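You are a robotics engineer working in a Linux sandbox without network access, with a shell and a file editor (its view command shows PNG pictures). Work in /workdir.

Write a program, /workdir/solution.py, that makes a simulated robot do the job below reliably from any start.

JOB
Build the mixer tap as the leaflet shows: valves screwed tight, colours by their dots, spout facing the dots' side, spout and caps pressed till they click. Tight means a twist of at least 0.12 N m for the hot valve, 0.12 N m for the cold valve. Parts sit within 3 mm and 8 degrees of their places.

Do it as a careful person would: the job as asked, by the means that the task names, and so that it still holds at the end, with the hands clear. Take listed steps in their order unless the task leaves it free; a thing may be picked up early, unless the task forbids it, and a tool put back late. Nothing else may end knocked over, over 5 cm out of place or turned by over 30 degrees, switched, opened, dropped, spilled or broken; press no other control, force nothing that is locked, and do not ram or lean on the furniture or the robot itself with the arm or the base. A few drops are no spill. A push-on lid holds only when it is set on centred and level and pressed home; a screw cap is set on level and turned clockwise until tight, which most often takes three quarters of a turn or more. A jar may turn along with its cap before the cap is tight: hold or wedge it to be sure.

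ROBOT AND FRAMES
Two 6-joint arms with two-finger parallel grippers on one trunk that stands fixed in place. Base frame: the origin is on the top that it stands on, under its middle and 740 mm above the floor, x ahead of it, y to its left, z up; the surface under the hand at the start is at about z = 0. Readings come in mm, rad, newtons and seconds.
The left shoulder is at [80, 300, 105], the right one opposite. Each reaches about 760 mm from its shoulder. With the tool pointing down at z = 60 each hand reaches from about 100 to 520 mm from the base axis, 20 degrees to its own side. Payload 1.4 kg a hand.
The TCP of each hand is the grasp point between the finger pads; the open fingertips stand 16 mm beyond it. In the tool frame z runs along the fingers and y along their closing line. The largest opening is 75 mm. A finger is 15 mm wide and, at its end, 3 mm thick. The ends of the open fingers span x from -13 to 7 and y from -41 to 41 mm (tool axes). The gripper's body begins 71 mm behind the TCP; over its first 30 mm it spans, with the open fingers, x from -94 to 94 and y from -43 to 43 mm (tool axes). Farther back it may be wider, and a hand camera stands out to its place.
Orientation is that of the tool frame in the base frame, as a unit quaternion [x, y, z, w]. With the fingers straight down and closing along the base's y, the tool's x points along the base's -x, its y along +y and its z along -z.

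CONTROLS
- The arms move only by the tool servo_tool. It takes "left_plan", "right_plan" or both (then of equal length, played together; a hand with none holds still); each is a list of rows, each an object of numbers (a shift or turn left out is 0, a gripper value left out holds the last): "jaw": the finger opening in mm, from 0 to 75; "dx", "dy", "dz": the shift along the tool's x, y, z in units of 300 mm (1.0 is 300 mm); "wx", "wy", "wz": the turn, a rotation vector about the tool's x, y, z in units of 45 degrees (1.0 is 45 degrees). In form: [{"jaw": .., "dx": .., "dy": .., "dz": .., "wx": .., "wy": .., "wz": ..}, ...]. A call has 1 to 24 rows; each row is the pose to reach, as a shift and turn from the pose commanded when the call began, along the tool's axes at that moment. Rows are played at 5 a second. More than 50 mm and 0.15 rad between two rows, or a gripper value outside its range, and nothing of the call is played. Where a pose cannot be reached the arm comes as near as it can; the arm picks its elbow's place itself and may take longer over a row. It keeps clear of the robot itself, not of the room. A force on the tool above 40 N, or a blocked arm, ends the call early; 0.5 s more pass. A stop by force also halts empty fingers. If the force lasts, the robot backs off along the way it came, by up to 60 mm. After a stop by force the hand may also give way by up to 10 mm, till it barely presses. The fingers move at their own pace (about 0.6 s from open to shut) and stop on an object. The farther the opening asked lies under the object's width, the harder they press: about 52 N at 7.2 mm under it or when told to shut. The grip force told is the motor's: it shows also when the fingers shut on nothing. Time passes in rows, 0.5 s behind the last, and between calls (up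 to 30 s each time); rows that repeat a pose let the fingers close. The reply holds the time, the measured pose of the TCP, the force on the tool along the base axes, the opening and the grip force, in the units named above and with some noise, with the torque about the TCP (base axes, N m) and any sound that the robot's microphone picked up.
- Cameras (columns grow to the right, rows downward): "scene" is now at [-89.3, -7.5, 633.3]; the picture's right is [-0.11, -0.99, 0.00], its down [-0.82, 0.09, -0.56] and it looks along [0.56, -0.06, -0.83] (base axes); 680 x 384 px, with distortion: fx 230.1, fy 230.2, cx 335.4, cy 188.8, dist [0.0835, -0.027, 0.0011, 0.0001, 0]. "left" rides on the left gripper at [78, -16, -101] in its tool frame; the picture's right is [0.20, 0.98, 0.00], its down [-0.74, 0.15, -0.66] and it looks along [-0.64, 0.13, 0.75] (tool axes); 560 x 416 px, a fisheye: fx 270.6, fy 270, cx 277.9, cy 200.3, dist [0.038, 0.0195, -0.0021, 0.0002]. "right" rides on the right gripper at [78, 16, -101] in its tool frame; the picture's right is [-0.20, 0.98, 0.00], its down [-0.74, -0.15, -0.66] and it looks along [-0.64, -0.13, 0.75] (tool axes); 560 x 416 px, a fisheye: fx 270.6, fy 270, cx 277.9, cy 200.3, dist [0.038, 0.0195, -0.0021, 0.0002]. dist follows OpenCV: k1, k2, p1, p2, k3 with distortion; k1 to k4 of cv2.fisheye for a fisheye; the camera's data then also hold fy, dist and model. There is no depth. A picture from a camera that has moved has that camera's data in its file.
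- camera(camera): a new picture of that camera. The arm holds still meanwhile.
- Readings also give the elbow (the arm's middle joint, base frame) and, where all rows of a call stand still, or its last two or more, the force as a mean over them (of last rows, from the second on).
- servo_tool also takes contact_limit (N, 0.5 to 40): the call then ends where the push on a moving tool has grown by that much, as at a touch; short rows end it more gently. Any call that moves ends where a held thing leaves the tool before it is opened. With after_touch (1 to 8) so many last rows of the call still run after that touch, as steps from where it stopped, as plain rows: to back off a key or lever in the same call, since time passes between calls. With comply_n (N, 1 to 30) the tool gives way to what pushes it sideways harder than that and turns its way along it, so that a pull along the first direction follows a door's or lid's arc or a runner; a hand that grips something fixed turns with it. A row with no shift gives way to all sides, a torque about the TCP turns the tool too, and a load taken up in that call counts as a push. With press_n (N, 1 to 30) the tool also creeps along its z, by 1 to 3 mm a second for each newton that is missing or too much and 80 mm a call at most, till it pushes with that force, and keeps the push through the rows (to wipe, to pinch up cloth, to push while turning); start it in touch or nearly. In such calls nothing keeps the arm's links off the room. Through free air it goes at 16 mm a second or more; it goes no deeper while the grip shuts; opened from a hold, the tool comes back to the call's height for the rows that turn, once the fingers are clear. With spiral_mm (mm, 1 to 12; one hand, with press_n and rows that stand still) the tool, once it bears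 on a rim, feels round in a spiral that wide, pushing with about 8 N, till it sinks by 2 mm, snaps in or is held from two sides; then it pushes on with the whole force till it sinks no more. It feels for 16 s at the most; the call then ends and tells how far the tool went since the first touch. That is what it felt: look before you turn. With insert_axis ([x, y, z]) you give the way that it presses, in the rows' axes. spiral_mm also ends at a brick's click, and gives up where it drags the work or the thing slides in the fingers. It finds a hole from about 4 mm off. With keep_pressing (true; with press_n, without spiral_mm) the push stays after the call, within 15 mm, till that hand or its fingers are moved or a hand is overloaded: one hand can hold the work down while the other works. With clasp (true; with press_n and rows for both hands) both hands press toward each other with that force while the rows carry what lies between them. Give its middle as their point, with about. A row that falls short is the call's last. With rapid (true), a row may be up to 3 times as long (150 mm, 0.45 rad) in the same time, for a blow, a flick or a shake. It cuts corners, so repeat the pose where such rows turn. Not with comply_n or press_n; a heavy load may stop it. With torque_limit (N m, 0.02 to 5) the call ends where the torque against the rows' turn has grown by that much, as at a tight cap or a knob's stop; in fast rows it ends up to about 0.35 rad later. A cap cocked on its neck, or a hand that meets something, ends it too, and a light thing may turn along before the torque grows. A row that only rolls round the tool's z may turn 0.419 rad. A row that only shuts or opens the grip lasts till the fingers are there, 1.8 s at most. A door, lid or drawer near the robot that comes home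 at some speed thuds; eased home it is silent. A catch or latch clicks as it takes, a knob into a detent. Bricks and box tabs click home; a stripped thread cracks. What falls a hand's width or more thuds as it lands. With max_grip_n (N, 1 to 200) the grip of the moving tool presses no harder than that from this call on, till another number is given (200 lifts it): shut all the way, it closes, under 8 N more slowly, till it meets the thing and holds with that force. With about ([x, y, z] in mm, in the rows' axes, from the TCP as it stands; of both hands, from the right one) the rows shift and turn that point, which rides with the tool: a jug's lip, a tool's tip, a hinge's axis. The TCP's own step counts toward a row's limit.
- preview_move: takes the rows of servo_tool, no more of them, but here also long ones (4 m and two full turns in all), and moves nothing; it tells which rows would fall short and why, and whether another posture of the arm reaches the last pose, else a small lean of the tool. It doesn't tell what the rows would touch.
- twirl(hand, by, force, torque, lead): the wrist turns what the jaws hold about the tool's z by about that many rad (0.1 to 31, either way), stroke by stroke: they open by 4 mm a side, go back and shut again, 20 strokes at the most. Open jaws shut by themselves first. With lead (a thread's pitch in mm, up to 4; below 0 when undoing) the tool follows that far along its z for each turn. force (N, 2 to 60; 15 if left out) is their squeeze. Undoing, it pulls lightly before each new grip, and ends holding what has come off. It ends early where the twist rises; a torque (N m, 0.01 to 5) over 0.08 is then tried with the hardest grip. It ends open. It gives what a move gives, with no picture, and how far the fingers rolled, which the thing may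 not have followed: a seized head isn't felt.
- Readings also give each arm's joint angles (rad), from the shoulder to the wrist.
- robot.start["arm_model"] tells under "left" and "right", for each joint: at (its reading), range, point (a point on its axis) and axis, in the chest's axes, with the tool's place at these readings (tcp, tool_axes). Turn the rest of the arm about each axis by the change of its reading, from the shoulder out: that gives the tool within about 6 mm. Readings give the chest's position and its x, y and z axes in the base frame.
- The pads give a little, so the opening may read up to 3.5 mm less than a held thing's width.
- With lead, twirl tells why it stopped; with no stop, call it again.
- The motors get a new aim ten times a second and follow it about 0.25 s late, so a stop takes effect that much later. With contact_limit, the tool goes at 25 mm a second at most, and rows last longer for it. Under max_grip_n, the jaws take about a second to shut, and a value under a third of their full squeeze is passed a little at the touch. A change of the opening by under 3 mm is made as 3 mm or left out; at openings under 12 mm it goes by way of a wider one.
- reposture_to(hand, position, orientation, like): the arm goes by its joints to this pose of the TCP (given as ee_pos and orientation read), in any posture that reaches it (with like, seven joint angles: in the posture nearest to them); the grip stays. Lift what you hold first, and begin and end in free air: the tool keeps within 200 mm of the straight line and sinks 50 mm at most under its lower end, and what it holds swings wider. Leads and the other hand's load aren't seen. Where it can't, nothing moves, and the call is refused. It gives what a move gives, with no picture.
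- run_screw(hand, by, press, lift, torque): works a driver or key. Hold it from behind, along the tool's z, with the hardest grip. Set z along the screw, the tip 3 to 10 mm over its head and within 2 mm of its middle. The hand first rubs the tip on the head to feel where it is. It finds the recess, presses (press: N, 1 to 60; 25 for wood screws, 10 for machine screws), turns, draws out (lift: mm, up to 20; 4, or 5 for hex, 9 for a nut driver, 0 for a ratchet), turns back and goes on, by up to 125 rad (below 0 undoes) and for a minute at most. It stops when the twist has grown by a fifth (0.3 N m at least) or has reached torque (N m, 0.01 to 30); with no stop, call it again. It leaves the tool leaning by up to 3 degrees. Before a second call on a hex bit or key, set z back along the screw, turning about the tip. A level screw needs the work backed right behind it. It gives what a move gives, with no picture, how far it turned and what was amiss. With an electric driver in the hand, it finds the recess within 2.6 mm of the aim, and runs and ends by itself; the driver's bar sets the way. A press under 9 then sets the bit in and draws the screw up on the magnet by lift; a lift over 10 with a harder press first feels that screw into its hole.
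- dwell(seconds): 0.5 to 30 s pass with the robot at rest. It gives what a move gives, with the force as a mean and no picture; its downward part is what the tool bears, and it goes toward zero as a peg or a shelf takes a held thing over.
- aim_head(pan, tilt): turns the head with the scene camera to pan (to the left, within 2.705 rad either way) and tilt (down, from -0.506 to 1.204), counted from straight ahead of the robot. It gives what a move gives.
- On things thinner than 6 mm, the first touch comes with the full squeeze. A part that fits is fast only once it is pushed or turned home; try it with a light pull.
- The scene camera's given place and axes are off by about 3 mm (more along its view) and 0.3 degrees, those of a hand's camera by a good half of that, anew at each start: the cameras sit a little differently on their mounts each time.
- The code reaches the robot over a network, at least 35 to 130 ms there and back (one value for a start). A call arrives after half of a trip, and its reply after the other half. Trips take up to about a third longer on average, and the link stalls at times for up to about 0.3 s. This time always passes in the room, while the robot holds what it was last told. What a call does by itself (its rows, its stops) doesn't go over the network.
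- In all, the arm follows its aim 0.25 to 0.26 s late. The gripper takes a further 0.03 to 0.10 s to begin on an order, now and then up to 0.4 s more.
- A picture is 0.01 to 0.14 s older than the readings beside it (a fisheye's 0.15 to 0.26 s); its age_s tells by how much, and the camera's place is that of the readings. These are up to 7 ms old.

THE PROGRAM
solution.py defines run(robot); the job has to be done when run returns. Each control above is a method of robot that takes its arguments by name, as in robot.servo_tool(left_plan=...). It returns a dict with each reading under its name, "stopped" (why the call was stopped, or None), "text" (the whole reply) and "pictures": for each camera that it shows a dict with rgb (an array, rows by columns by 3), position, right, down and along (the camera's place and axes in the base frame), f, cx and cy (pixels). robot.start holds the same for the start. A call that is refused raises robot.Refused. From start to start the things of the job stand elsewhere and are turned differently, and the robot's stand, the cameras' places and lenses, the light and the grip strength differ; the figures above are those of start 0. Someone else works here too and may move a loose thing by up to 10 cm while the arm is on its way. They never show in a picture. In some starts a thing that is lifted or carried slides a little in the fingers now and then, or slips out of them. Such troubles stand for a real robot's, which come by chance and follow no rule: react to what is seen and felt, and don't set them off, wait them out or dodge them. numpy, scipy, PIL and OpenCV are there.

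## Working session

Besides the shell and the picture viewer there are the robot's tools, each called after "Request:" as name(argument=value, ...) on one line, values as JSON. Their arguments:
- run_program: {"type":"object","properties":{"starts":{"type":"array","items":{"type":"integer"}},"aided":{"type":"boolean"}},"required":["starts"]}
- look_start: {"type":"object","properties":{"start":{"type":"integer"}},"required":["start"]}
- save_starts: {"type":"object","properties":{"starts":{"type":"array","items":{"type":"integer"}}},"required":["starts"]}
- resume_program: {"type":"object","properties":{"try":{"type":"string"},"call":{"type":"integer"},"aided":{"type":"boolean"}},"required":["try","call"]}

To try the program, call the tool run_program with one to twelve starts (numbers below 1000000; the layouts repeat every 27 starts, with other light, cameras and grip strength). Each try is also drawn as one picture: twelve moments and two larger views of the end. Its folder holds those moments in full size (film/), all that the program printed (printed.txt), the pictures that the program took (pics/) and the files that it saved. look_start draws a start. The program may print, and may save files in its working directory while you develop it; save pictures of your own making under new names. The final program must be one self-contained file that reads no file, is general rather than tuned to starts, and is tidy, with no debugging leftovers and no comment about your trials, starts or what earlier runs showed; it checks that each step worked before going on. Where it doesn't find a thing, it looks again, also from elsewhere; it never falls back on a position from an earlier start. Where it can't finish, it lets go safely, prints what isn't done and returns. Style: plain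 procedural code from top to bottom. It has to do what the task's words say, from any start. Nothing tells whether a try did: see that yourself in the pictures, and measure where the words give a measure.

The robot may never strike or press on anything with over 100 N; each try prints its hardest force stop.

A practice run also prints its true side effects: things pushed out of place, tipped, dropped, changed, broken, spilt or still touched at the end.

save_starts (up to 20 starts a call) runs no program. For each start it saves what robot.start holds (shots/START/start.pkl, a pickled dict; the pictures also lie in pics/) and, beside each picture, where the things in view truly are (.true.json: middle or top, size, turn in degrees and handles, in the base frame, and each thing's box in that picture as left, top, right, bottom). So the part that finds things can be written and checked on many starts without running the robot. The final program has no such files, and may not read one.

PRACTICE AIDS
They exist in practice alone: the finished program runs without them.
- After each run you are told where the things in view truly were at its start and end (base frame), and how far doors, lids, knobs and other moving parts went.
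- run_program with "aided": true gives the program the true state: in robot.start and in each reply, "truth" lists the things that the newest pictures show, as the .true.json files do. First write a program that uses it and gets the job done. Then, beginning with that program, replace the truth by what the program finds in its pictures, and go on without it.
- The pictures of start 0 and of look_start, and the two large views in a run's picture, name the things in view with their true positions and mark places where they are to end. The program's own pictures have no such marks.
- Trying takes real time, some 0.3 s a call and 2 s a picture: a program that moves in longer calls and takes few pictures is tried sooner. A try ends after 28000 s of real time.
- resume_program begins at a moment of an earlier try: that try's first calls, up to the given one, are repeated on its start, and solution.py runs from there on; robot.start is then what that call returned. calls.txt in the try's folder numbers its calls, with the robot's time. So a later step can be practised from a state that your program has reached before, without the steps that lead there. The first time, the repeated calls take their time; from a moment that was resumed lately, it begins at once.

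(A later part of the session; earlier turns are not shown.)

```bash
cd /workdir; cat src/c_plan.py; cat src/d_move.py
```

```text
# ------------------------------------------------------------------ choosing grasps

PAD = np.array([-3.0, 0.0, 7.0])
BACK_OFF = 45.0
YAWS = np.radians(np.arange(-180, 180, 15.0))
# How far a part is lifted when picked, and where its foot hovers before it goes in.
LIFT = {"valve": 32.0, "cover": 20.0, "handle": 20.0, "cap": 20.0, "spout": 30.0}
ENTRY_Z = {"valve": SOCKET_TOP, "cover": STEM_TOP, "handle": STEM_TOP, "cap": STEM_TOP, "spout": SOCKET_TOP}
HOVER = 7.0
# The hand sinks by this much while it presses the spout home.
SINK = 20.0
PAST = {"valve": 55.0, "cover": 80.0, "handle": 92.0, "cap": 109.8, "spout": 56.0}
LYING = np.radians(8)
# A part is dragged with the fingertips set on its top: so far along its axis, and so far above that.
CROWN = {"valve": (27.5, 11.5), "cover": (26, 0), "handle": (17, 0), "cap": (12.5, 0)}
SYMMETRY = {"valve": YAWS, "cover": YAWS, "cap": YAWS, "handle": YAWS[::6], "spout": np.zeros(1)}


def working_hands():
    return [hand for hand in SIDE if ARM[hand]["calibrated"]]


def rate(hand, poses, jaw, solids, load=None, on_table=False, slack=0.02):
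    """A score for each tool pose from the room in its joints and around it; far below zero where it won't do."""
    q, room = joints_for(hand, poses)
    score = np.full(room.shape, -99.0)
    reached = room > 0.012
    for barred in ARM[hand]["barred"]:
        reached &= length((q - barred) * LEVERS) > 45
    if reached.any():
        gap = clearance(hand, q[reached], jaw, solids, load, slack, on_table).min(1)
        merit = 1.5 * np.sqrt(np.minimum(room[reached], 0.25) / 0.25) + 1.5 * np.sqrt(np.clip(gap / 10, 0, 1))
        score[reached] = np.where(gap > 1.0, merit - 3, -99)
    return score


def backed(poses, distance):
    return poses[0] - distance * poses[1][..., 2], poses[1]


def some(poses, index):
    return poses[0][index], poses[1][index]


def around(points, axes, floor, pad=PAD, rise=False):
    """Tool poses that have these points between the pads, drawn back or else raised till the fingertips clear the floor."""
    p = points - (axes @ pad[..., None])[..., 0]
    lowest = p[..., 2] + np.minimum(-11 * axes[..., 2, 0], 5 * axes[..., 2, 0]) + 16 * axes[..., 2, 2]
    way = UP if rise else -axes[..., 2] / np.maximum(-axes[..., 2:, 2], 0.3)
    return p + np.maximum(floor - lowest, 0)[..., None] * way, axes


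def family(yaws, z, lean, width, jaw, merit, skew=0, roll=0, pad=PAD):
    """Grasps that differ in their turn about the part's axis. They bring the point at height z on it to pad."""
    return np.array([(yaw, *np.radians([lean, skew, roll]), z, width, jaw, merit, *pad) for yaw in yaws])


def rough_valve_grasps():
    """Grasps that serve only to shift a lying valve: skewed ones turn it as the fingers shut, others pinch it lengthwise."""
    across = [family(YAWS, z, sign * lean, width, jaw + abs(skew) / 3, -abs(lean - 100) / 100 - abs(skew) / 30 - cost, skew)
              for z, width, jaw, cost in ((27.5, 24, 42, 0), (27.5, 24, 32, 0.5), (9, 18, 32, 0.6), (9, 18, 25, 0.8), (56, 8, 24, 1))
              for lean in (55, 75, 98, 120, 135, 143) for sign in (-1, 1) for skew in (-45, -25, 0, 25, 45)]
    lengthwise = [family(np.radians(np.arange(0, 360, 3)), z, 90 + lean, z, z + 16, -cost, 0, sign * (90 + roll),
                         (x + out * np.cos(way), sign * z / 2, deep + out * np.sin(way)))
                  for z, out, cost in ((46, 5.5, 0.7), (34, 7.5, 1.0)) for sign in (-1, 1)
                  for x, deep, way, lean, roll in ((5, 11, 0, 0, 12), (4.5, 15.5, 0.8, 8, 8), (4.5, 15.5, 0.8, 16, 0),
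                                                   (4.5, 15.5, 0.8, 0, 16), (4.5, 15.5, 0.8, 16, 16), (0, 16, 1.57, 12, 0))]
    return across + lengthwise


def grasp_families(kind):
    leans = (-25, -15, 0, 10, 20, 30, 38, 44, 47, 50, 53)
    if kind == "valve":
        return [family(YAWS, 27.5, lean, 24, jaw, -min(abs(lean), 60) / 100 - cost) for jaw, cost in ((42, 0), (33, 0.5))
                for lean in (*range(-75, -50, 3), *range(-45, 61, 15), *range(66, 80, 3))]
    if kind == "handle":
        return [family(YAWS[first::6], 8.5, lean, width, jaw, -abs(lean - 20) / 50 - cost)
                for first, width, jaw, cost in ((0, 57, 75, 0), (3, 30, 48, 1.2)) for lean in leans]
    if kind == "spout":
        return [family([yaw], z, lean, 18, 44, -z / 80 - abs(abs(lean) - 60) / 60)
                for z in (48, 65, 85) for yaw in YAWS for lean in (-90, -75, -60, -45, 30, 45, 60, 75, 90)]
    z, width = (6, 37) if kind == "cover" else (4, 19)
    return [family(YAWS, z + high, lean, width, width + spare, -min(abs(lean - 20), 45) / 50 - high / 8 - (spare < 18) / 2)
            for lean in (*leans, 130, 138) for spare in (18, 10) for high in (0, 8 if kind == "cover" else 3)]


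def picks(hand, part, pose, solids, rough=False):
    """The best way to take the part at this pose, for each family of grasps that has one."""
    kind, upright = part["kind"], is_upright(pose)
    rough = rough and kind == "valve" and not upright
    families = rough_valve_grasps() if rough else grasp_families(kind)
    member, table = np.repeat(np.arange(len(families)), [len(rows) for rows in families]), np.vstack(families)
    yaw, lean, skew, roll, z, width, jaw, merit = table[:, :8].T
    points, gripped = pose[0] + z[:, None] * pose[1][:, 2], rot(2, skew) @ pose[1]
    axes = gripped @ tool_axes(yaw, lean) @ rot(2, roll)
    tools = around(points, axes, pose[0][2] + (22 if kind == "valve" else 2.5) if upright else 2.0, table[:, 8:], kind != "valve")
    askew = np.abs(axes[:, 2, 1]) * (roll == 0)
    score = np.where((axes[:, 2, 2] < 0.02) & (askew < (0.55 if rough else 0.3)), merit - 2 * askew, -99)
    lift, back = LIFT[kind] if upright else 18.0, 30.0 if rough else BACK_OFF
    score[joints_for(hand, shifted(tools, lift * UP))[1] < 0.012] = -99
    solids = solids + moved(SOLIDS[kind], pose)
    for size in set(jaw):
        for distance, share in ((0, 0.6), (back, 0.2), (18, 0.2), (9, 0), (0.7 * back, 0)):
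            k = np.nonzero((score > -50) & (jaw == size))[0]
            rating = rate(hand, backed(some(tools, k), distance), size, solids, on_table=True)
            score[k] += np.where(rating < -50, -99, rating * share)
    found = []
    for i in set(member[score > -50]):
        k = np.argmax(np.where(member == i, score, -999))
        spin = rot(2, yaw[k] if kind in ("cover", "cap") else 0)
        in_hand = chain(inverse(some(tools, k)), (points[k] - z[k] * gripped[k, :, 2], gripped[k] @ spin))
        found.append(dict(hand=hand, tool=some(tools, k), in_hand=in_hand, width=width[k], jaw=jaw[k],
                          lift=lift, back=back, score=score[k], ease=score[k]))
    return sorted(found, key=lambda pick: -pick["score"])


def rate_places(hand, kind, in_hand, width, poses, rise, solids, on_table=False):
    """Scores for setting a held part down at these poses from the height rise, and for letting go there."""
    tools = chain(poses, inverse(in_hand))
    score = rate(hand, shifted(tools, rise * UP), width, solids, load_balls(kind, in_hand))
    for way, share in ((tools, 0.7), (backed(tools, 25), 0.1)):
        k = score > -50
        rating = rate(hand, some(way, k), width + 12, solids, on_table=on_table)
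        score[k] += np.where(rating < -50, -99, rating * share)
    return score


def seat_poses(kind, side):
    """All poses of a part at its place on the board. A valve first rests on top of its thread."""
    turns = SYMMETRY[kind]
    return chain(WORLD["board"], (np.tile([SOCKET_X[side], 0, SEAT_Z[kind] + 5 * (kind == "valve")], (len(turns), 1)), rot(2, turns)))


def best_seat(hand, kind, side, in_hand, width, solids):
    seats = seat_poses(kind, side)
    score = rate_places(hand, kind, in_hand, width, seats, ENTRY_Z[kind] + HOVER + 3 - seats[0][0, 2], solids)
    if kind == "spout":
        score += np.maximum(rate(hand, shifted(chain(seats, inverse(in_hand)), -SINK * UP), width, solids), -3.5) / 2 + 0.4
    return score.max(), some(seats, score.argmax())


def direct_plan(part, pose, side):
    """The best pick, with either hand, from which the part can go straight to its seat."""
    best = None
    for hand in working_hands():
        solids = obstacles(hand, part, other=PARK)
        for pick in picks(hand, part, pose, solids):
            if best and pick["score"] < best["score"]:
                break
            score, seat = best_seat(hand, part["kind"], side, pick["in_hand"], pick["width"], solids)
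            if score > -50 and (not best or score + pick["score"] > best["score"]):
                best = dict(pick, score=score + pick["score"], seat=seat)
    return best


def spot_poses(kind, pose):
    """A part, now at rest at this pose, set on every bare spot of the table at every turn."""
    gaps = np.min([solid_distance(shape, WORLD["spots"] + 10 * UP) for shape in table_solids() + POST], 0)
    spots, axes = WORLD["spots"][gaps > (110 if kind == "spout" else 50)], pose[1]
    rests = [] if kind == "spout" else [(np.zeros(3), rot(2, yaw_of(axes)))]
    if kind == "valve":
        level = tool_axes(np.arctan2(*axes[1::-1, 2]), 0)[:, 0] * -np.cos(LYING) - UP * np.sin(LYING)
        rests = [(11.7 * UP - 30 * level, turn_onto(axes[:, 2], level) @ axes)]
    elif kind == "spout" or kind in ON_SIDE and not is_upright(pose):
        rests += [on_side(kind, np.zeros(3), 0, way) for way in (-1, 1)]
    feet, turns = (np.concatenate(values) for values in zip(*[chain((0, rot(2, YAWS)), rest) for rest in rests]))
    return (spots[:, None] + feet).reshape(-1, 3), np.tile(turns, (len(spots), 1, 1))


def detour_plan(part, side):
    """A pick and a bare spot of the table from which the part can then go straight to its seat."""
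    kind, foot = part["kind"], part["pose"][0]
    poses = spot_poses(kind, part["pose"])
    turned = poses[1]
    handy = {}
    for hand in SIDE:
        lying = turned[:, 2, 2] < 0.5
        heading, lean = np.where(lying[:, None], -turned[:, :, 2], poses[0] - arm_foot(hand)), np.radians(20 + 25 * lying)
        room = joints_for(hand, (poses[0] + 15 * UP, tool_axes(np.arctan2(heading[:, 1], heading[:, 0]), lean)))[1]
        handy[hand] = np.clip(room, 0, 0.25) * 4
    options = []
    for hand in working_hands():
        solids = obstacles(hand, part, other=PARK)
        for pick in picks(hand, part, part["pose"], solids, rough=True)[:6:2]:
            k = np.nonzero(np.maximum(*handy.values()) > 0.3)[0]
            score = pick["score"] + rate_places(hand, kind, pick["in_hand"], pick["width"], some(poses, k), 30, solids, True)
            score -= length(poses[0][k] - foot) / 600
            options += [(value, i, pick) for value, i in zip(score, k) if value > -50]
    best = None
    for hand in SIDE:
        options.sort(key=lambda option: -option[0] - handy[hand][option[1]] - RANDOM.random())
        for value, i, pick in options[:30]:
            onward = direct_plan(part, some(poses, i), side)
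            if onward and (not best or value + onward["score"] > best["score"]):
                best = dict(pick, score=value + onward["score"], spot=some(poses, i))
    return best


def tip_poses(hand, part, point, count):
    """Tool poses that set the shut fingertips down on a point on or beside a part, and their scores."""
    solids, way = obstacles(hand, part, other=PARK), point - arm_foot(hand)
    lean = RANDOM.uniform(0, 1.2, count)
    R = tool_axes(np.arctan2(way[1], way[0]) + RANDOM.normal(0, 0.5, count), lean) @ rot(2, RANDOM.uniform(-2.3, 2.3, count))
    corners = patch([-10, 4], [-1.5, 1.5], 16) @ R.transpose(0, 2, 1)
    weights = np.exp(-corners[..., 2:] / 1.5)
    tools = point - (corners * weights).sum(1) / weights.sum(1), R
    score = rate(hand, shifted(tools, -2 * UP * (point[2] > 5)), 0, solids, on_table=True) - lean
    for rise, share in ((4, 0), (12, 0), (26, 0.3)):
        k = np.nonzero(score > -50)[0]
        rating = rate(hand, shifted(some(tools, k), rise * UP), 0, solids + moved(SOLIDS[part["kind"]], part["pose"]))
        score[k] += np.where(rating < -50, -99, rating * share)
    best = np.argsort(-score - RANDOM.random(count))[:min(25, (score > -50).sum())]
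    return some(tools, best), score[best]


def drag_shifts(part):
    """Shifts along which a part can slide over the table, and how much handier each would leave it."""
    balls, shifts = load_balls(part["kind"], part["pose"]), np.vstack([circle(r, 0, 24) for r in (20, 45, 80, 120)])
    P = balls[:, :3] + np.linspace(0, 1, 13)[:, None, None, None] * shifts[:, None]
    solids = table_solids(part) + POST + arm_mount("left") + arm_mount("right")
    gap = (np.min([solid_distance(shape, P) for shape in solids], 0) - balls[:, 3]).min(2)
    out = np.min([length(P.mean(2) - arm_foot(hand)) for hand in working_hands()], 0)
    handy = np.minimum(gap, 45) / 20 - np.maximum(out - 430, 0) / 60
    free = (gap >= np.minimum(gap[0] - 0.5, 8)).all(0) & on_table(P[-1].mean(1), 70)
    return shifts[free], (handy[-1] - handy[0])[free]


def is_lying_valve(part):
    return part["kind"] == "valve" and not is_upright(part["pose"])


def drag_plan(part, count=4000):
    """A way to set the fingertips on top of a part and draw it to where it is easier to take."""
    if not (is_lying_valve(part) or part["kind"] in ("cover", "handle", "cap") and is_upright(part["pose"])):
        return None
    (shifts, gains), (along, above), best = drag_shifts(part), CROWN[part["kind"]], None
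    for hand in working_hands() if len(shifts) else ():
        solids = obstacles(hand, part, other=PARK)
        tools, scores = tip_poses(hand, part, part["pose"][0] + along * part["pose"][1][:, 2] + above * UP, count)
        for p, R, score in zip(*tools, scores):
            ends = [rate(hand, (p + t * shifts, np.tile(R, (len(shifts), 1, 1))), 0, solids, slack=0.08) for t in (0.25, 0.5, 0.75, 1)]
            value = score + 2 * gains + 0.3 * np.min(ends, 0)
            k = value.argmax()
            if value[k] > (best["score"] if best else -20):
                way = np.linspace(0, 1, int(length(shifts[k]) / 24) + 2)[:, None] * shifts[k]
                best = dict(hand=hand, tool=(p, R), way=way, end=shifted(part["pose"], shifts[k]), score=value[k], gain=gains[k])
    return best if best and best["gain"] > 0.3 or count > 50000 else drag_plan(part, 5 * count) or best


def swing_plan(part):
    """A way to set the fingertips beside the stem of a lying valve and sweep it round till it is easier to take."""
    if not is_lying_valve(part):
        return None
    (foot, axes), best = part["pose"], None
    pivot, along = (foot + 22 * axes[:, 2]) * FLAT, unit(axes[:, 2] * FLAT)

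    def ease(pose):
        return max([pick["score"] for hand in working_hands()
                    for pick in picks(hand, part, pose, obstacles(hand, part, other=PARK), True)], default=-6)

    now = ease(part["pose"])
    for angle in np.radians([-25, 25, -50, 50, -75, 75, -100, 100]):
        turns = rot(2, angle * np.linspace(0, 1, 6))
        poses = pivot + turns @ (foot - pivot), turns @ axes
        balls = np.array([load_balls("valve", pose) for pose in zip(*poses)])
        gap = (np.min([solid_distance(shape, balls[..., :3]) for shape in table_solids(part)], 0) - balls[..., 3]).min(1)
        gain = ease(some(poses, -1)) - now if gap.min() > min(gap[0], 0) - 3 else 0
        behind = -np.sign(angle) * np.cross(UP, along)
        way = np.vstack([39 * along + 14 * behind, turns[1:] @ (39 * along + 7 * behind)])
        for hand in working_hands() if gain > 0.3 else ():
            (p, R), score = tip_poses(hand, part, pivot + way[0] + 1.5 * UP, 8000)
            for shift in way - way[0] if len(score) else ():
                score += 0.1 * rate(hand, (p + shift, R), 0, obstacles(hand, part, other=PARK), on_table=True)
            value = score + 2 * gain - abs(angle) / 2
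            if len(score) and score.max() > -8 and (not best or value.max() > best["score"]):
                best = dict(hand=hand, tool=some((p, R), score.argmax()), way=way - way[0], end=some(poses, -1), score=value.max(), gain=gain)
    return best

# ------------------------------------------------------------------ moving

PARK = np.array([0.0, -0.2, 0.8, 0.0, np.pi / 2, 0.0])


def call(name, **arguments):
    try:
        reply = getattr(NOW["robot"], name)(**arguments)
    except NOW["robot"].Refused as refusal:
        reply = dict(stopped="refused", text=str(refusal))
    NOW.update(reply)
    NOW["clicked"] = NOW.get("clicked") or "snap" in reply["text"] or "click" in reply["text"]
    return reply


def send(hand, readings, jaw=None, fresh=False, **options):
    """Plays poses given as the motors would read them. True if no row was stopped or fell short.

    In free air a fresh start from the measured pose takes out the droop; in touch the command is followed on."""
    arm = ARM[hand]
    if fresh or arm["aim"] is None:
        arm["aim"] = read_pose(hand)
    for first in range(0, len(readings), 24):
        rows = []
        for pose in readings[first:first + 24]:
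            shift, R = chain(inverse(arm["aim"]), pose)
            values = np.r_[shift / 300, turn_vector(R) / (np.pi / 4)]
            rows.append(dict(zip(("dx", "dy", "dz", "wx", "wy", "wz"), values.tolist())))
            if jaw is not None:
                rows[-1]["jaw"] = float(np.clip(jaw, 0, 75))
        reply = call("servo_tool", **{hand + "_plan": rows}, **options)
        if reply["stopped"] or "out of reach" in reply["text"] or "leant on" in reply["text"]:
            arm["aim"] = None
            return False
        arm["aim"] = pose
    return True


def as_read(hand, pose):
    return forward(hand, joints_for(hand, pose)[0])[0]


def between(a, b, step, hold):
    """Poses on the straight way from a to b, with b repeated."""
    vector = turn_vector(a[1].T @ b[1])
    count = int(max(length(b[0] - a[0]) / step, length(vector) / 0.1)) + 1
    shares = np.r_[np.arange(1, count + 1) / count, np.ones(hold)]
    return [(a[0] + t * (b[0] - a[0]), a[1] @ turn(t * vector)) for t in shares]


def slide(hand, pose, step=12.0, hold=2, jaw=None, fresh=False, **options):
    """Takes the real tool to a pose in a straight line."""
    start = read_pose(hand) if fresh or ARM[hand]["aim"] is None else ARM[hand]["aim"]
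    return send(hand, between(start, as_read(hand, pose), step, hold), jaw, fresh, **options)


def nudge(hand, shift, step=4.0, **options):
    """Shifts the commanded pose, whatever the tool bears on."""
    start = ARM[hand]["aim"] or read_pose(hand)
    return send(hand, between(start, shifted(start, shift), step, 1), **options)


def bear_down(hand, force, shift):
    """Keeps up a downward push while the tool slowly makes this shift."""
    start = ARM[hand]["aim"] or read_pose(hand)
    rows = [shifted(start, share * shift) for share in np.arange(1, 9) / 8]
    return send(hand, rows, press_n=force, insert_axis=(read_pose(hand)[1].T @ -UP).tolist())


def settle(hand, pose, within=0.5):
    """Moves to a near pose in free air, and again while the soft joints leave the tool off it."""
    for _ in range(3):
        if not slide(hand, pose, fresh=True):
            return False
        if length(tool_pose(hand)[0] - pose[0]) < within:
            break
    return True


def follow(hand, corners, jaw=None):
    readings = []
    for a, b in zip(corners, corners[1:]):
        for count in range(1, 400):
            P, R = forward(hand, a + np.linspace(0, 1, count + 1)[:, None] * (b - a))[0]
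            if length(np.diff(P, axis=0)).max() < 32 and length(turn_vector(R[:-1].transpose(0, 2, 1) @ R[1:])).max() < 0.11:
                break
        readings += list(zip(P[1:], R[1:])) + [(P[-1], R[-1])]
    return send(hand, readings + readings[-1:], jaw, fresh=True)


def travel(hand, goal, jaw=None):
    """Takes the arm to these joint readings by a way that is clear of everything. False if it didn't get there."""
    arm = ARM[hand]
    held = arm["held"]
    load = held and load_balls(held["kind"], held["in_hand"])
    margin, slack = (20, 0.02) if arm["calibrated"] else (35, 0.08)
    for share in (1.8, 1, 1, 0.5):
        start = joints(hand)
        path = plan_path(hand, start, goal, max(jaw or 0, opening(hand)), obstacles(hand), load, margin * share, slack)
        if path and follow(hand, path, jaw):
            return True
        if path and "out of reach" not in NOW["text"]:
            return False
        if path:
            gaps = [length((joint_line(a, b) - joints(hand)) * LEVERS).min() for a, b in zip(path, path[1:])]
            follow(hand, [joints(hand), path[np.argmin(gaps)]])
    arm["barred"].append(goal)
    return False


def reach(hand, pose, jaw=None):
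    q, room = joints_for(hand, pose)
    if room <= 0:
        ARM[hand]["barred"].append(q)
    return room > 0 and travel(hand, q, jaw)


def set_jaw(hand, jaw, force=200):
    call("servo_tool", **{hand + "_plan": [{"jaw": float(np.clip(jaw, 0, 75))}] * 3}, max_grip_n=force)
    return opening(hand)


def is_parked(hand):
    return length((joints(hand) - PARK) * LEVERS) < 40


def park(hand):
    return is_parked(hand) or travel(hand, PARK)


def raise_arm(hand):
    """Stands the arm upright over its foot. It keeps within the room it takes up at the start, so this needs no map."""
    start = joints(hand)
    lifted = np.r_[start[0], PARK[1:3], start[3:]]
    follow(hand, [start, lifted, np.r_[start[0], PARK[1:]], PARK])
```

```bash
cd /workdir; cat src/b_space.py; cat mk.sh; cat mkr.sh; cat summ.py; cat fl.sh; cat sub.py
```

```text
# ------------------------------------------------------------------ shapes

# A part's frame has its origin under its foot and z along its axis. The spout's outlet lies toward -y.
# The board's frame has x from the red dot to the blue one, and the dots toward -y.
SOCKET_X = {"hot": -75.0, "cold": 75.0, None: 0.0}
SOCKET_TOP = 61.0
STEPS = [(kind, side) for kind in ("valve", "cover", "handle", "cap") for side in ("hot", "cold")] + [("spout", None)]
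SEAT_Z = {"valve": 42.0, "cover": 62.0, "handle": 88.5, "cap": 106.5, "spout": 43.0}
STEM_TOP = 112.0
BLOCK_HOLES = (-40.0, 40.0)
HOLE_FLOOR = 7.0
SPOUT_ARC = np.array([[0, 45 * np.cos(a) - 45, 105.2 + 45 * np.sin(a)] for a in np.linspace(0, np.pi, 19)])
SPOUT_LINE = np.vstack([[0, 0, 35], SPOUT_ARC[::3], [0, -90, 80.6]])
MIDDLES = {"valve": 35 * UP, "cover": 13 * UP, "handle": 8.5 * UP, "cap": 6 * UP, "spout": np.array([0, -35, 80.0])}
# The height of a part's middle when it lies on its side, and its tilt then.
ON_SIDE = {"cover": (18.3, 90), "cap": (9.3, 90), "spout": (12.7, 93)}


def middle(kind, pose):
    return pose[0] + pose[1] @ MIDDLES[kind]


def with_middle(kind, point, axes):
    return point - axes @ MIDDLES[kind], axes


def on_side(kind, spot, yaw, way):
    """The pose of a part that has tipped over one way or the other on a spot of the table."""
    height, tilt = ON_SIDE[kind]
    return with_middle(kind, spot + height * UP, rot(2, yaw) @ rot(1, way * np.radians(tilt)))


def is_upright(pose):
    return tilt_of(pose[1]) < 0.5


def solid(centre, half, R=np.eye(3), radius=0.0):
    """A box, grown by a radius across its z: also an upright cylinder."""
    return np.asarray(centre, float), np.asarray(half, float), R, float(radius)


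def rod(a, b, radius):
    a, b = np.asarray(a, float), np.asarray(b, float)
    return solid((a + b) / 2, [0, 0, length(b - a) / 2], turn_onto(UP, b - a), radius)


def column(low, high, radius, x=0.0, y=0.0):
    return solid([x, y, (low + high) / 2], [0, 0, (high - low) / 2], radius=radius)


def moved(solids, pose):
    return [(pose[0] + pose[1] @ c, half, pose[1] @ R, radius) for c, half, R, radius in solids]


def solid_distance(shape, P):
    centre, half, R, radius = shape
    q = np.abs((P - centre) @ R) - half
    x, y, z = q[..., 0], q[..., 1], q[..., 2]
    across = np.hypot(np.maximum(x, 0), np.maximum(y, 0)) + np.minimum(np.maximum(x, y), 0) - radius
    return np.hypot(np.maximum(across, 0), np.maximum(z, 0)) + np.minimum(np.maximum(across, z), 0)


SOLIDS = {
    "valve": [column(0, 19, 9), column(19, 34, 12), column(34, 46, 6.5), column(46, 70, 3.2)],
    "cover": [column(0, 18, 18.5), column(18, 26, 14)],
    "handle": [column(0, 17, 11), rod([-29, 0, 8.5], [29, 0, 8.5], 6), rod([0, -29, 8.5], [0, 29, 8.5], 6)],
    "cap": [column(0, 12.5, 9.5)],
    "spout": [column(0, 19.5, 10), column(19.5, 36, 16)] + [rod(a, b, 10) for a, b in zip(SPOUT_LINE, SPOUT_LINE[1:])],
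    "board": [solid([0, 0, 7.5], [134.5, 54.4, 7.5]), solid([0, 0, 25.5], [100, 26, 10.5])]
             + [column(30, SOCKET_TOP, 19, x) for x in SOCKET_X.values()],
    "block": [solid([0, 0, 13], [75, 30, 13])],
    "stand": [solid([0, 0, 13], [35, 30, 13]), solid([0, -68, 3], [19.5, 39, 3]), column(0, 82, 8, 0, -90)],
    "leaflet": [solid([0, -24, 130], [210, 10, 150], rot(0, -0.468)), solid([0, 25, 50], [210, 72, 50]),
                solid([0, 35, 160], [210, 42, 70])],
    "wall": [solid([0, 300, 400], [2000, 300, 600])],
}
# Balls (x, y, z, radius) that fill a part while it is carried.
BALLS = {
    "valve": np.array([[0, 0, z, r] for z, r in ((6, 9), (14, 9), (26, 12), (40, 7), (52, 5), (65, 5))], float),
    "cover": np.array([[x, y, 11, 11] for x, y in ((8, 0), (-8, 0), (0, 8), (0, -8))] + [[0, 0, 14, 13]], float),
    "handle": np.array([[x, y, 8.5, 8] for x, y in ((0, 0), (22, 0), (-22, 0), (0, 22), (0, -22))], float),
    "cap": np.array([[x, y, 6, 6] for x, y in ((4, 0), (-4, 0), (0, 4), (0, -4))], float),
    "spout": np.array([[0, 0, 9, 10], [0, 0, 26, 16], [0, 0, 55, 11], [0, 0, 80, 11], [0, -90, 85, 12]]
                      + [[*p, 12] for p in SPOUT_LINE[1:-1]], float),
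}
POST = [column(0, 35, 50), column(0, 110, 38), rod([-3, 0, 100], [-180, 0, 640], 22)]
HEAD = [column(600, 720, 60, -130)]
FINGER = np.array([(x, r, z, r) for z, r, back, count in (
    (14.5, 1.5, -11, 4), (9, 2, -18, 5), (2, 2.5, -25, 5), (-6, 3.5, -33, 5), (-15, 5, -42, 4), (-26, 7, -54, 4),
    (-38, 10, -74, 4), (-52, 14, -99, 4)) for x in np.linspace(5 - r, back + r, count)])
ARM_RADII = np.array([39.0] * 5 + [37.0] * 5 + [45.0, 37.0, 37.0, 37.0])


def tool_balls(hand, jaw):
    """Balls that fill the fingers, the gripper's body and the camera, in the tool frame."""
    finger, s = FINGER + [0, jaw / 2, 0, 0], SIDE[hand]
    body = [(x, y, -72, 12) for x in (-90, -65, -37, -9) for y in (-39, -13, 13, 39)]
    body += [(-44, 0, z, 31) for z in (-100, -125, -150, -175)] + [(-86, 0, -95, 18), (85, -17 * s, -105, 18)]
    body += [(85 - d, -17 * s * (1 - d / 130), -105 - 0.15 * d, 7) for d in (22, 36, 50, 64, 78, 92)]
    return np.vstack([finger, finger * [1, -1, 1, 1], body])


def arm_balls(hand, q, fix=None):
    fix = ARM[hand]["fix"] if fix is None else fix
    pose, (shoulder, elbow, wrist, knuckle, link) = forward(hand, q + fix[:6])
    knee = wrist - 245 * (link @ rot(1, -q[..., 3]))[..., 2]
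    points = [shoulder + t * (elbow - shoulder) for t in (0.2, 0.4, 0.6, 0.8, 1)]
    points += [knee + t * (wrist - knee) for t in (0, 0.2, 0.4, 0.6, 0.8, 1)]
    points += [wrist + 35 * link[..., 2], knuckle - 55 * link[..., 0], knuckle - 78 * link[..., 0]]
    share = np.linspace(0, 1, len(points))[:, None]
    return shifted(pose, fix[6:9]), np.stack(points, -2) + share * fix[6:9]


def arm_mount(hand):
    return [column(0, 150, 68, *arm_foot(hand)[:2]), solid(arm_foot(hand), [48, 118, 62])]


def hand_solids(hand):
    """The gripper's body and fingers, in the tool frame."""
    return [solid([-46, 0, -122], [54, 60, 74])] + [
        solid([5 - wide, sign * (opening(hand) / 2 + thick), z], [wide, thick, high]) for sign in (-1, 1)
        for wide, thick, z, high in ((12, 2, 8, 8), (21, 4, -9, 9), (40, 10, -33, 15))]


def arm_solids(hand, q):
    tool, A = arm_balls(hand, q)
    camera = rod([0, 0, -115], [104, -17 * SIDE[hand], -105], 22)
    return ([rod(A[0], A[4], 40), rod(A[5], A[10], 42), rod(A[10], A[13], 45)] + moved(hand_solids(hand) + [camera], tool)
            + [solid(a, [0, 0, 40], radius=40) for a in A[[4, 5, 10, 13]]])


def held_pose(hand):
    return chain(tool_pose(hand), ARM[hand]["held"]["in_hand"])


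def held_solids(hands=SIDE):
    return [s for hand in hands if ARM[hand]["held"] for s in moved(SOLIDS[ARM[hand]["held"]["kind"]], held_pose(hand))]


def table_solids(*without):
    """The fixtures and every part that is not in a hand, less the parts and fixtures' poses named."""
    things = [(name.split()[0], pose, pose) for name, pose in WORLD["fixtures"].items()]
    things += [(part["kind"], part["pose"], part) for part in WORLD["parts"] if part["pose"]]
    return [s for kind, pose, thing in things if not any(thing is w for w in without) for s in moved(SOLIDS[kind], pose)]


def obstacles(hand, *without, other=None):
    """All that an arm has to keep clear of besides the post, with the other arm at these joint readings or where it is."""
    other = joints(OTHER[hand]) if other is None else other
    return table_solids(*without) + arm_mount(OTHER[hand]) + arm_solids(OTHER[hand], other) + held_solids([OTHER[hand]])


def load_balls(kind, in_hand):
    balls = BALLS[kind].copy()
    balls[:, :3] = in_hand[0] + balls[:, :3] @ in_hand[1].T
    return balls


def least_gap(P, radii, solids):
    """For each row of balls, the least gap to the solids near it."""
    gap, low, high = np.full(len(P), 999.0), P.min(1) - 90, P.max(1) + 90
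    for shape in solids:
        extent = np.abs(shape[2]) @ (shape[1] + shape[3] * FLAT)
        near = np.nonzero(((low < shape[0] + extent) & (high > shape[0] - extent)).all(1))[0]
        if len(near):
            gap[near] = np.minimum(gap[near], (solid_distance(shape, P[near]) - radii).min(1))
    return gap


def body_gap(hand, tool, radii, arm):
    """The least gap between the balls of a tool and of its arm, the arm's mount and the post."""
    few = np.r_[0, 2 * len(FINGER) - 1, 2 * len(FINGER):2 * len(FINGER) + 16:3, 2 * len(FINGER) + 16:len(radii)]
    return np.min([least_gap(tool, radii, POST + HEAD + arm_mount(hand)), least_gap(arm, ARM_RADII + 20, POST + HEAD),
                   (length(tool[:, few, None] - arm[:, None, :8]) - radii[few, None] - ARM_RADII[:8]).min((1, 2))], 0)


def clearance(hand, q, jaw, solids, load=None, slack=0.01, on_table=False):
    """The tool's height over the table, and the arm's least gap to all else. slack widens the tool far from the TCP.

    The robot guards its body by the motors' readings, and can't steer the wrist across the arm's upright axis."""
    q, bare = np.atleast_2d(q), tool_balls(hand, jaw)
    balls = bare if load is None else np.vstack([bare, load])
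    (p, R), arm = arm_balls(hand, q)
    tool, radii = p[:, None] + balls[:, :3] @ R.transpose(0, 2, 1), balls[:, 3] + slack * length(balls[:, :3])
    height = (tool[..., 2] - radii + 4 * on_table * (np.arange(len(balls)) < 2 * len(FINGER))).min(1)
    gap = body_gap(hand, tool, radii, arm)
    near = gap < 70
    if near.any():
        (p, R), links = arm_balls(hand, q[near], np.zeros(15))
        gap[near] = np.minimum(gap[near], body_gap(hand, p[:, None] + bare[:, :3] @ R.transpose(0, 2, 1), bare[:, 3], links) - 7)
    out = ((forward(hand, q)[1][3] - arm_foot(hand)) * rot(2, -SIDE[hand] * q[:, 0])[..., 0]).sum(1)
    gaps = [gap, out - 30, (arm[..., 2] - ARM_RADII).min(1), least_gap(tool, radii, solids), least_gap(arm, ARM_RADII, solids)]
    return np.c_[height, np.min(gaps, 0)]


# ------------------------------------------------------------------ paths through free air

LEVERS = np.array([600, 550, 450, 260, 200, 130.0])
RANDOM = np.random.default_rng(1)


def joint_line(a, b):
    count = int(np.ceil(np.abs((b - a) * LEVERS).sum() / 20)) + 1
    return a + np.linspace(0, 1, count + 1)[:, None] * (b - a)


def plan_path(hand, start, goal, jaw, solids, load, margin, slack):
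    """Corners of a joint path that keeps the margin, or near its ends what gap the ends have. Two random trees."""
    ends = np.array([start, goal])
    end_gaps = clearance(hand, ends, jaw, solids, load, slack)

    def free(Q):
        near_ends = (end_gaps - 1.5 + length((Q[:, None] - ends) * LEVERS)[..., None] * [0.3, 0.12]).min(1)
        return (clearance(hand, Q, jaw, solids, load, slack) >= np.minimum([margin + WORLD["clutter"], margin], near_ends)).all(1)

    def joined(a, b):
        Q = joint_line(a, b)
        return free(Q[2::5]).all() and free(Q).all() if len(Q) > 12 else free(Q).all()

    def grow(tree, toward, limit):
        i = np.argmin(length((np.array(tree[0]) - toward) * LEVERS))
        Q = joint_line(tree[0][i], toward)
        good = free(Q[:limit])
        count = len(good) if good.all() else np.argmin(good) - 1
        if count < 2:
            return False, None
        tree[0].append(Q[count - 1])
        tree[1].append(i)
        return count == len(Q), Q[count - 1]

    if joined(start, goal):
        return [start, goal]
    low, high = np.maximum(JOINT_LOW + 0.1, ends.min(0) - 0.9), np.minimum(JOINT_HIGH - 0.1, ends.max(0) + 0.9)
    low[2] = max(low[2], FORE_BEND + 0.2)
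    trees = [([start], [-1]), ([goal], [-1])]
    for step in range(700):
        tree, other = trees[step % 2], trees[1 - step % 2]
        nearby = tree[0][RANDOM.integers(len(tree[0]))] + RANDOM.normal(0, 0.2, 6)
        new = grow(tree, RANDOM.uniform(low, high) if step % 3 else np.clip(nearby, low, high), 25)[1]
        if new is not None and grow(other, new, None)[0]:
            break
    else:
        return None
    halves = []
    for nodes, parents in trees:
        i, half = len(nodes) - 1, []
        while i >= 0:
            half.append(nodes[i])
            i = parents[i]
        halves.append(half)
    path = halves[0][::-1] + halves[1][1:]
    for _ in range(30):
        if len(path) > 2:
            i, j = np.sort(RANDOM.choice(len(path) - 1, 2, replace=False))
            a, b = (path[k] + RANDOM.random() * (path[k + 1] - path[k]) for k in (i, j))
            if joined(a, b):
                path = path[:i + 1] + [a, b] + path[j + 1:]
    corners, i = [start], 0
    while i < len(path) - 1:
        i = next((j for j in range(len(path) - 1, i + 1, -1) if joined(path[i], path[j])), i + 1)
        corners.append(path[i])
    return corners


#!/bin/sh
# mk.sh [final | file.py]
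cd /workdir
if [ "$1" = final ]; then cat src/*.py > solution.py; else cat src/[a-y]_*.py dbg.py ${1:-src/z_run.py} dbg_end.py > solution.py; fi
python3 -m pyflakes solution.py 2>/dev/null | head; python3 -c "import solution"
#!/bin/sh
# mkr.sh run kind side
cd /workdir; S="'$3'"; [ "$3" = None ] && S=None
cat > r.py <<F
def run(robot):
    left_over = resume(robot,'$1',('$2',$S))
    while left_over and mount(*left_over[0]): left_over.pop(0)
    for part in WORLD['parts']:
        if part['seated'] and part['kind']=='handle': square_up(part)
    for hand in SIDE:
        set_aside(hand); park(hand)
    print(left_over)
F
./mk.sh r.py; grep " mount $2 $3" runs/$1/log.txt
import sys,glob,re
fz=0
for d in sorted(sum([glob.glob('/workdir/runs/'+a+'*') for a in sys.argv[1:]],[]),key=lambda d:(d.split('/')[-1][:3],int(d.split('start')[1]))):
    try: L=open(d+'/log.txt').read().split('\n')
    except Exception: print(d,'no log'); continue
    out=[]; cur=None; head=[]
    for l in L:
        t=l[5:].strip(); n=l[:4].strip()
        if t.startswith('mount ->'): cur.append('' if 'True' in t else 'FAILED'); continue
        if t.startswith('mount '): cur=[n+':'+'-'.join(w[:2] for w in t.split()[1:])]; out.append(cur); continue
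        c=cur if cur is not None else head
        if t.startswith('calibrate') and 'False' in t: c.append('NOCAL')
        elif t.startswith('survey') and 'False' in t: c.append('NOSURVEY')
        elif t.startswith('plan_for'): c.append('NOPLAN' if 'None]' in t.split('->')[1][-8:] else t.split('plan ')[1][0].upper()+('~' if 'spot' in t else ''))
        elif t.startswith('STOP'): c.append('' if 'torque' in t or 'it sank' in t else 'reach@'+n if 'out of reach' in t else 'STOP@%s(%s)'%(n,re.sub(r'.*hand\): ','',t)[:22]))
        elif t.startswith('SOUND'): c.append(t[13:])
        elif t.startswith('PRESS'): c.append('p'+t.split()[1])
        elif t.startswith('look_at'): c.append('o' if 'pic' in t else 'x')
        elif t.startswith('lower') and 'False' in t: c.append('held@'+n if ' 6 [' in t or l.startswith('    ') and 0 else '')
        elif t.startswith('nudge_up'): c.append('miss@'+n)
        elif t.startswith('board None'): c.append('b?')
        elif t.startswith('measure_held') and 'False' in t: c.append('h?')
        elif t.startswith('off_seat'): v=t.split('->')[1].strip(' []').split(','); c.append('z'+v[0][:4]+('/%.0f'%(57.3*float(v[1])) if len(v)>1 and ('handle' in t or 'spout' in t) else ''))
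        elif t.startswith('square_up') and '->' not in t: cur=[n+':sq-'+t.split()[1][:2]]; out.append(cur)
        elif t.startswith('square_up'): pass
        elif t.startswith('observe'): c.append(('h?' if ' own ' in t else 'c?') if '-> None' in t else '')
        elif t.startswith('push'): fz=max(globals().get('fz',0),float(t.split('F [')[1].split(']')[0].split()[2]))
        elif t.startswith('press_home'): c.append('F%d'%fz if '->' in t else ''); fz=0
        elif t.startswith('face_front'): c.append('true'+t.split(' y')[-1][:7].strip("']") if '->' in t else '')
        elif t.startswith('watch'): c.append('w' if '-> True' in t else 'nw')
        elif re.search(r'-> (False|None)',t) and not t.startswith(('set_aside','inspect','drag','put_in_place')): c.append(t.split()[0]+'!'+n)
        elif t.startswith(('drag','press_again','take_again')) and '->' not in t: c.append(t.split()[0]+'@'+n)
        elif 'Error' in l: c.append(l[:100])
        elif t.startswith('cpu'): head.append('calls %s cpu %d'%(n,float(t.split()[1])))
    f=lambda c:re.sub(r'\b([ox])( \1)+\b',lambda m:m[1]+str(len(m[0])//2+1),' '.join(w for w in c if w))
    print(d.split('/')[-1],f(head),'|',' | '.join(f(c) for c in out))
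#!/bin/sh
# fl.sh run from to
awk -v a=$2 -v b=$3 '$1>=a && $1<=b' runs/$1/log.txt | grep -v "measure_held pic -> True\|  grip " | sed 's/cross_check pic \[[^]]*\] t[0-9]* ->/cc/; s/  */ /g' | cut -c1-${4:-150}
def _p(f): return '/workdir/src/'+f+('' if f.endswith('.py') else '.py')
def sub(f,a,b,n=1):
    s=open(_p(f)).read(); assert a in s,(f,a); open(_p(f),'w').write(s.replace(a,b) if n==0 else s.replace(a,b,n))
def swap(f,start,end,new):
    s=open(_p(f)).read(); a=s.index(start); b=s.index(end,a+1) if end else len(s); open(_p(f),'w').write(s[:a]+new+s[b:])
```

```bash
cd /workdir; cat dbg.py dbg_end.py | head -150; ./fl.sh 051_start23 255 282 170; echo ------; ./fl.sh 051_start25 312 330 170; echo -----;  ./fl.sh 051_start43 210 228 170
```

```text
import pickle,time,traceback,os
np.set_printoptions(precision=1,suppress=True,linewidth=170)
KINDS={'valve cover':'cover','cross handle':'handle','hot valve':'valve','cold valve':'valve','index cap':'cap','spout':'spout'}
SHOTS=[]; TRUTH={'calls':0,'depth':0,'tag':[]}
def log(*a):
    with open('log.txt','a') as f: print('%4d'%TRUTH['calls'],' '*TRUTH['depth'],*a,file=f)
def state():
    return dict(now={k:v for k,v in NOW.items() if k not in('robot','pictures','heard','arm_model')},call=TRUTH['calls'],
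        arm={h:dict(ARM[h],held=ARM[h]['held'] and dict(ARM[h]['held']),barred=list(ARM[h]['barred'])) for h in SIDE},world=dict(WORLD,fixtures=dict(WORLD['fixtures']),parts=[dict(p) for p in WORLD['parts']],board_views=[]))
_photograph=photograph
def photograph(camera):
    p=_photograph(camera); d=dict(NOW['pictures'][camera]); d['jpg']=cv2.imencode('.png',d.pop('rgb'))[1]
    with open('shots.pkl','ab') as f: pickle.dump(dict(state(),camera=camera,data=d,tag='/'.join(TRUTH['tag'])),f)
    return p
_call=call
def call(name,**k):
    TRUTH['calls']+=1; r=_call(name,**k); t=r['text']
    if r['stopped'] or 'out of reach' in t: log('STOP',r['stopped'],[l[:200] for l in t.split('\n') if 'out of reach' in l] or (t[:200] if r['stopped']=='refused' else ''))
    if 'press_n' in k: log('PRESS',('spiral' if 'spiral_mm' in k else k['press_n']),where([h for h in SIDE if h+'_plan' in k][0]),[l[:200] for l in t.split('\n') if not l.startswith(('left','right','chest','head','t:','truth'))])
    for l in t.split('\n'):
        if any(w in l.lower() for w in('sound','click','thud','crack','heard')): log('SOUND',l[:200])
    return r
def brief(v):
        if 'blur' in v: return '[%.2f, %.3f, %.1f]'%(v['high'],v['yaw'],np.degrees(v['blur']))
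        if 'share' in v and 'merit' in v: return 'fit %.2f/%d'%(v['share'],v['support'])
        if 'way' in v: return 'plan %s drag s%.1f g%.1f tool %s lean %d y_z %.2f shift %s'%(v['hand'],v['score'],v['gain'],v['tool'][0],np.degrees(np.arccos(-v['tool'][1][2,2])),v['tool'][1][2,1],v['way'][-1])
        if 'tool' in v: return 'plan %s w%d j%d s%.1f tool %s lean %d%s'%(v['hand'],v['width'],v['jaw'],v['score'],v['tool'][0],np.degrees(np.arccos(-v['tool'][1][2,2])),' spot %s'%v['spot'][0] if 'spot' in v else '')
        if 'kind' in v: return '%s %s %s'%(v['side'] or '',v['kind'],brief(v['pose']))
        return 'pic' if 'camera' in v else 'dict'
    if isinstance(v,tuple) and len(v)==2 and isinstance(v[1],np.ndarray) and v[1].shape==(3,3): return '%s t%.0f'%(v[0],np.degrees(tilt_of(v[1])))
    if isinstance(v,(list,tuple)): return '['+', '.join(brief(x) for x in v[:6])+']'
    return '%.2f'%v if isinstance(v,float) else str(v)
def traced(name,enter=False,extra=None):
    fn=globals()[name]
    def w(*a,**k):
        s=' '.join(brief(x) for x in a)
        if enter: log(name,s)
        TRUTH['depth']+=1; TRUTH['tag'].append(name)
        try: r=fn(*a,**k)
        finally: TRUTH['depth']-=1; TRUTH['tag'].pop()
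        log(name if enter else name+' '+s,'->',brief(r),extra(*a) if extra else ''); return r
    globals()[name]=w
_set_jaw=set_jaw
def set_jaw(hand,jaw,force=200):
    w=_set_jaw(hand,jaw,force)
    if jaw==0 and 'screw_down' not in TRUTH['tag']: log('grip %.1f'%w,where(hand))
    return w
def true_of(kind): return [(t['centre'],t['yaw'],t['tilt']) for t in NOW.get('truth',[]) if KINDS.get(t['name'])==kind]
def held_note(pic):
    h=ARM[pic['camera']]['held']; d=chain(inverse(h['gripped']),h['in_hand']); G=h['gripped'][1]
    return 'shift %s turn %s'%(h['in_hand'][0]+h['in_hand'][1][:,2]*10-h['gripped'][0]-G[:,2]*10,np.degrees(G@turn_vector(d[1])))
def where(hand,*a):
    return 'at %s F %s w %.1f'%(tool_pose(hand)[0],np.array(NOW[hand+'_ft_force']),opening(hand))
for n in('mount','square_up','take_again','press_again','drag','pick_up','put_down','put_in_place','screw_down','inspect','feed'): traced(n,True)
for n in('survey_station','survey_parts','plan_for','refit','off_seat','stroke_plan','look_at'): traced(n)
traced('calibrate',extra=lambda h:(ARM[h]['calibrated'],np.degrees(ARM[h]['fix'][:6])))
def tnote(h):
    k=ARM[h]['held'] and ARM[h]['held']['kind']; b=WORLD['board']
    return ['%s y%d t%d'%(chain(inverse(b),(np.array(c),np.eye(3)))[0],(y-np.degrees(yaw_of(b[1]))+180)%360-180,t) for c,y,t in true_of(k or 'spout') if length((np.array(c)-tool_pose(h)[0])*FLAT)<70]
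_watch=watch
def watch(h,p,m):
    r=_watch(h,p,m); log('watch ->',r,'eye %s'%chain(inverse(WORLD['board']),true_camera(OTHER[h],joints(OTHER[h])))[0].round()); return r
_observe=observe
def observe(h,camera,board,cov):
    r=_observe(h,camera,board,cov); l=chain(inverse(board),held_pose(h))
    log('observe','own' if h==camera else 'oth','->','None' if r is None else 'sd %.1f'%least_sure(r)[0],TRUTH['b'],'foot',l[0],'t%.1f y%.1f'%(np.degrees(tilt_of(l[1])),np.degrees(yaw_of(l[1]))),*tnote(h)); return r
_measure_held=measure_held
def measure_held(h,pic,*a):
    g=ARM[h]['held']['in_hand']; r=_measure_held(h,pic,*a); n=ARM[h]['held']['in_hand']
    if 'feed' not in TRUTH['tag']: log('measure_held ->',r is not None,'shift',n[0]-g[0],'turn',np.degrees(turn_vector(n[1]@g[1].T)))
    return r
traced('lower',extra=where); traced('press_home',True,extra=where); traced('face_front',True,extra=lambda h,p:tnote(h))
_board_in=board_in
def board_in(pic):
    r=_board_in(pic); TRUTH['b']='b?' if r[0] is WORLD['board'] else 'b%.1f'%least_sure(carried(r[1],61*UP))[0]; return r
_send=send
def send(hand,*a,**k):
    r=_send(hand,*a,**k)
    if TRUTH['tag'][-1:]==['press_home'] and not NOW['clicked']: log('push',where(hand),'turn',np.degrees(turn_vector(read_pose(hand)[1]@ARM[hand]['aim'][1].T)) if ARM[hand]['aim'] else '')
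    return r
_mount=mount
def mount(*a):
    with open('state_%s_%s.pkl'%(a[0],a[1] if len(a)<3 else 'loose'),'wb') as f: pickle.dump((ARM,WORLD,TRUTH['calls']),f)
    log('parts',[brief(p) for p in loose_parts()]); return _mount(*a)
def resume(robot,path,step):
    A,W,c=pickle.load(open('/workdir/runs/%s/state_%s_%s.pkl'%(path,*step),'rb')); NOW.update(robot.start,robot=robot); ARM.update(A); WORLD.update(W); TRUTH['calls']=c
    if 'left_ee_pos' not in NOW: call('dwell',seconds=.5)
    return STEPS[STEPS.index(step):]
def resume_at(robot,path,call_no):
    with open('/workdir/runs/%s/shots.pkl'%path,'rb') as f:
        while True:
            s=pickle.load(f)
            if s['call']>=call_no: break
    assert s['call']==call_no,s['call']
    NOW.update(robot.start,robot=robot); ARM.update(s['arm']); WORLD.update(s['world']); TRUTH['calls']=call_no
    for h in SIDE:
        if ARM[h]['held']: ARM[h]['held']=[p for p in WORLD['parts'] if p['pose'] is None][0]
    if 'left_ee_pos' not in NOW: call('dwell',seconds=.5)
_nudge=nudge
def nudge(hand,shift,*a,**k):
    if TRUTH['tag'][-1:]==['feed']: log('nudge_up')
    return _nudge(hand,shift,*a,**k)
_run=run
def run(robot):
    try: _run(robot)
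    except Exception: log(traceback.format_exc()); print(traceback.format_exc()[-600:])
    log('cpu',time.process_time())
 266 STOP stopped in row 14 (left hand): the torque grew by the amount asked; the commanded pose is now the measured one 
 267 STOP stopped in row 2 (left hand): the torque grew by the amount asked; the commanded pose is now the measured one 
 269 screw_down -> True 
 270 off_seat pic hot valve [249.7 385.6 42. ] t0 -> [0.51, 0.001, 5.0] 
 270 mount -> True 
 270 parts [' spout [400.5 110.7 7. ] t0', ' cover [135.8 517.6 0.5] t1', 'cold valve [426.8 557.8 15. ] t98', 'cold cap [210.8 591.3 0.1] t0', ' cover [147.9 -44. -0.5] 
 270 mount valve cold
 270 plan_for [cold valve [426.8 557.8 15. ] t98] cold -> [cold valve [426.8 557.8 15. ] t98, plan left w24 j42 s-2.3 tool [399.3 534.1 17.4] lean 40] 
 270 pick_up cold valve [426.8 557.8 15. ] t98 plan left w24 j42 s-2.3 tool [399.3 534.1 17.4] lean 40
 272 refit pic cold valve [426.8 557.8 15. ] t98 -> True 
 274 STOP stopped in row 2 (left hand): the force on the tool passed its limit at 53 N (the readings are from after the stop); the commanded pose is now the measured one 
 276 pick_up -> False 
 276 inspect cold valve [426.4 559.3 15.5] t97
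 279 look_at [400.6 536. 11. ] 150 240 cold valve [426.4 559.3 15.5] t97 -> pic 
 279 inspect -> None 
 279 plan_for [cold valve [424.1 558.4 16. ] t98] cold -> [cold valve [424.1 558.4 16. ] t98, plan left w24 j42 s-2.2 tool [400.9 539.1 19.3] lean 0 spot [421.4 470.5 15.
 279 pick_up cold valve [424.1 558.4 16. ] t98 plan left w24 j42 s-2.2 tool [400.9 539.1 19.3] lean 0 spot [421.4 470.5 15.9]
 281 refit pic cold valve [424.1 558.4 16. ] t98 -> True 
------
 317 lower left [380.3 171.9 78.2] t161 3 -> True at [380.2 172.6 78.6] F [0.9 0. 8.5] w 36.1
 320 observe own -> sd 1.0 b0.2 foot [-75.5 -0.6 63. ] t0.3 y74.9 [-72.3 -1.9 77. ] y162 t0
 320 feed -> True 
 322 put_in_place -> None 
 323 off_seat pic cover [382.2 166.6 62. ] t0 -> [-0.85, -0.000, 5.0] 
 323 mount -> True 
 323 parts [' spout [ 293.9 -135.1 7. ] t0', ' cover [505. 119. -0.8] t1', ' handle [194.5 219.7 -0. ] t1', ' handle [406.5 22.4 -0. ] t0', 'cold cap [550.5 342.7 -0.1] t
 323 mount cover cold
 323 plan_for [ cover [505. 119. -0.8] t1] cold -> [ cover [505. 119. -0.8] t1, plan left drag s4.0 g2.3 tool [504.7 122.5 41.2] lean 6 y_z 0.11 shift [-69.3 -40. 0. ]] 
 323 drag cover [505. 119. -0.8] t1 plan left drag s4.0 g2.3 tool [504.7 122.5 41.2] lean 6 y_z 0.11 shift [-69.3 -40. 0. ]
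 324 STOP stopped in row 7 (left hand): the force on the tool passed its limit at 40 N (the readings are from after the stop); the commanded pose is now the measured one 
 324 drag -> None 
 324 plan_for [ cover [505. 119. -0.8] t1] cold -> [ cover [505. 119. -0.8] t1, plan left drag s4.0 g2.3 tool [505.3 122.1 41.1] lean 5 y_z 0.10 shift [-69.3 -40. 0. ]] 
 324 drag cover [505. 119. -0.8] t1 plan left drag s4.0 g2.3 tool [505.3 122.1 41.1] lean 5 y_z 0.10 shift [-69.3 -40. 0. ]
 326 refit pic cover [505. 119. -0.8] t1 -> True 
-----
 210 off_seat pic hot valve [367.4 -0.1 42. ] t0 -> [-0.65, -0.008, 5.0] 
 210 mount -> True 
 210 parts [' spout [640.5 149.7 7. ] t0', ' cover [ 455.8 -168.5 -0. ] t0', ' cover [305.5 133.8 -0.6] t0', ' handle [206.9 -96.4 -1. ] t1', ' handle [ 535.3 -182.3 0. ]
 210 mount valve cold
 210 plan_for [cold valve [207.7 32.6 15.1] t97] cold -> [cold valve [207.7 32.6 15.1] t97, plan left w46 j62 s-3.0 tool [191. 40.9 24.7] lean 19 spot [ 298.1 -108.2 15.9
 210 pick_up cold valve [207.7 32.6 15.1] t97 plan left w46 j62 s-3.0 tool [191. 40.9 24.7] lean 19 spot [ 298.1 -108.2 15.9]
 215 refit pic cold valve [207.7 32.6 15.1] t97 -> True 
 221 lower left [192. 39.2 27.4] t161 6 [0.2 0.2 0.9] 8 -> True at [190.9 38.9 27.8] F [0.3 0.6 0.2] w 62.0
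 223 STOP stopped in row 2 (left hand): the force on the tool passed its limit at 40 N (the readings are from after the stop); the commanded pose is now the measured one 
 225 measure_held -> False shift [0. 0. 0.] turn [0. 0. 0.]
 225 pick_up -> True 
 225 put_down left [ 298.1 -108.2 15.9] t98
```

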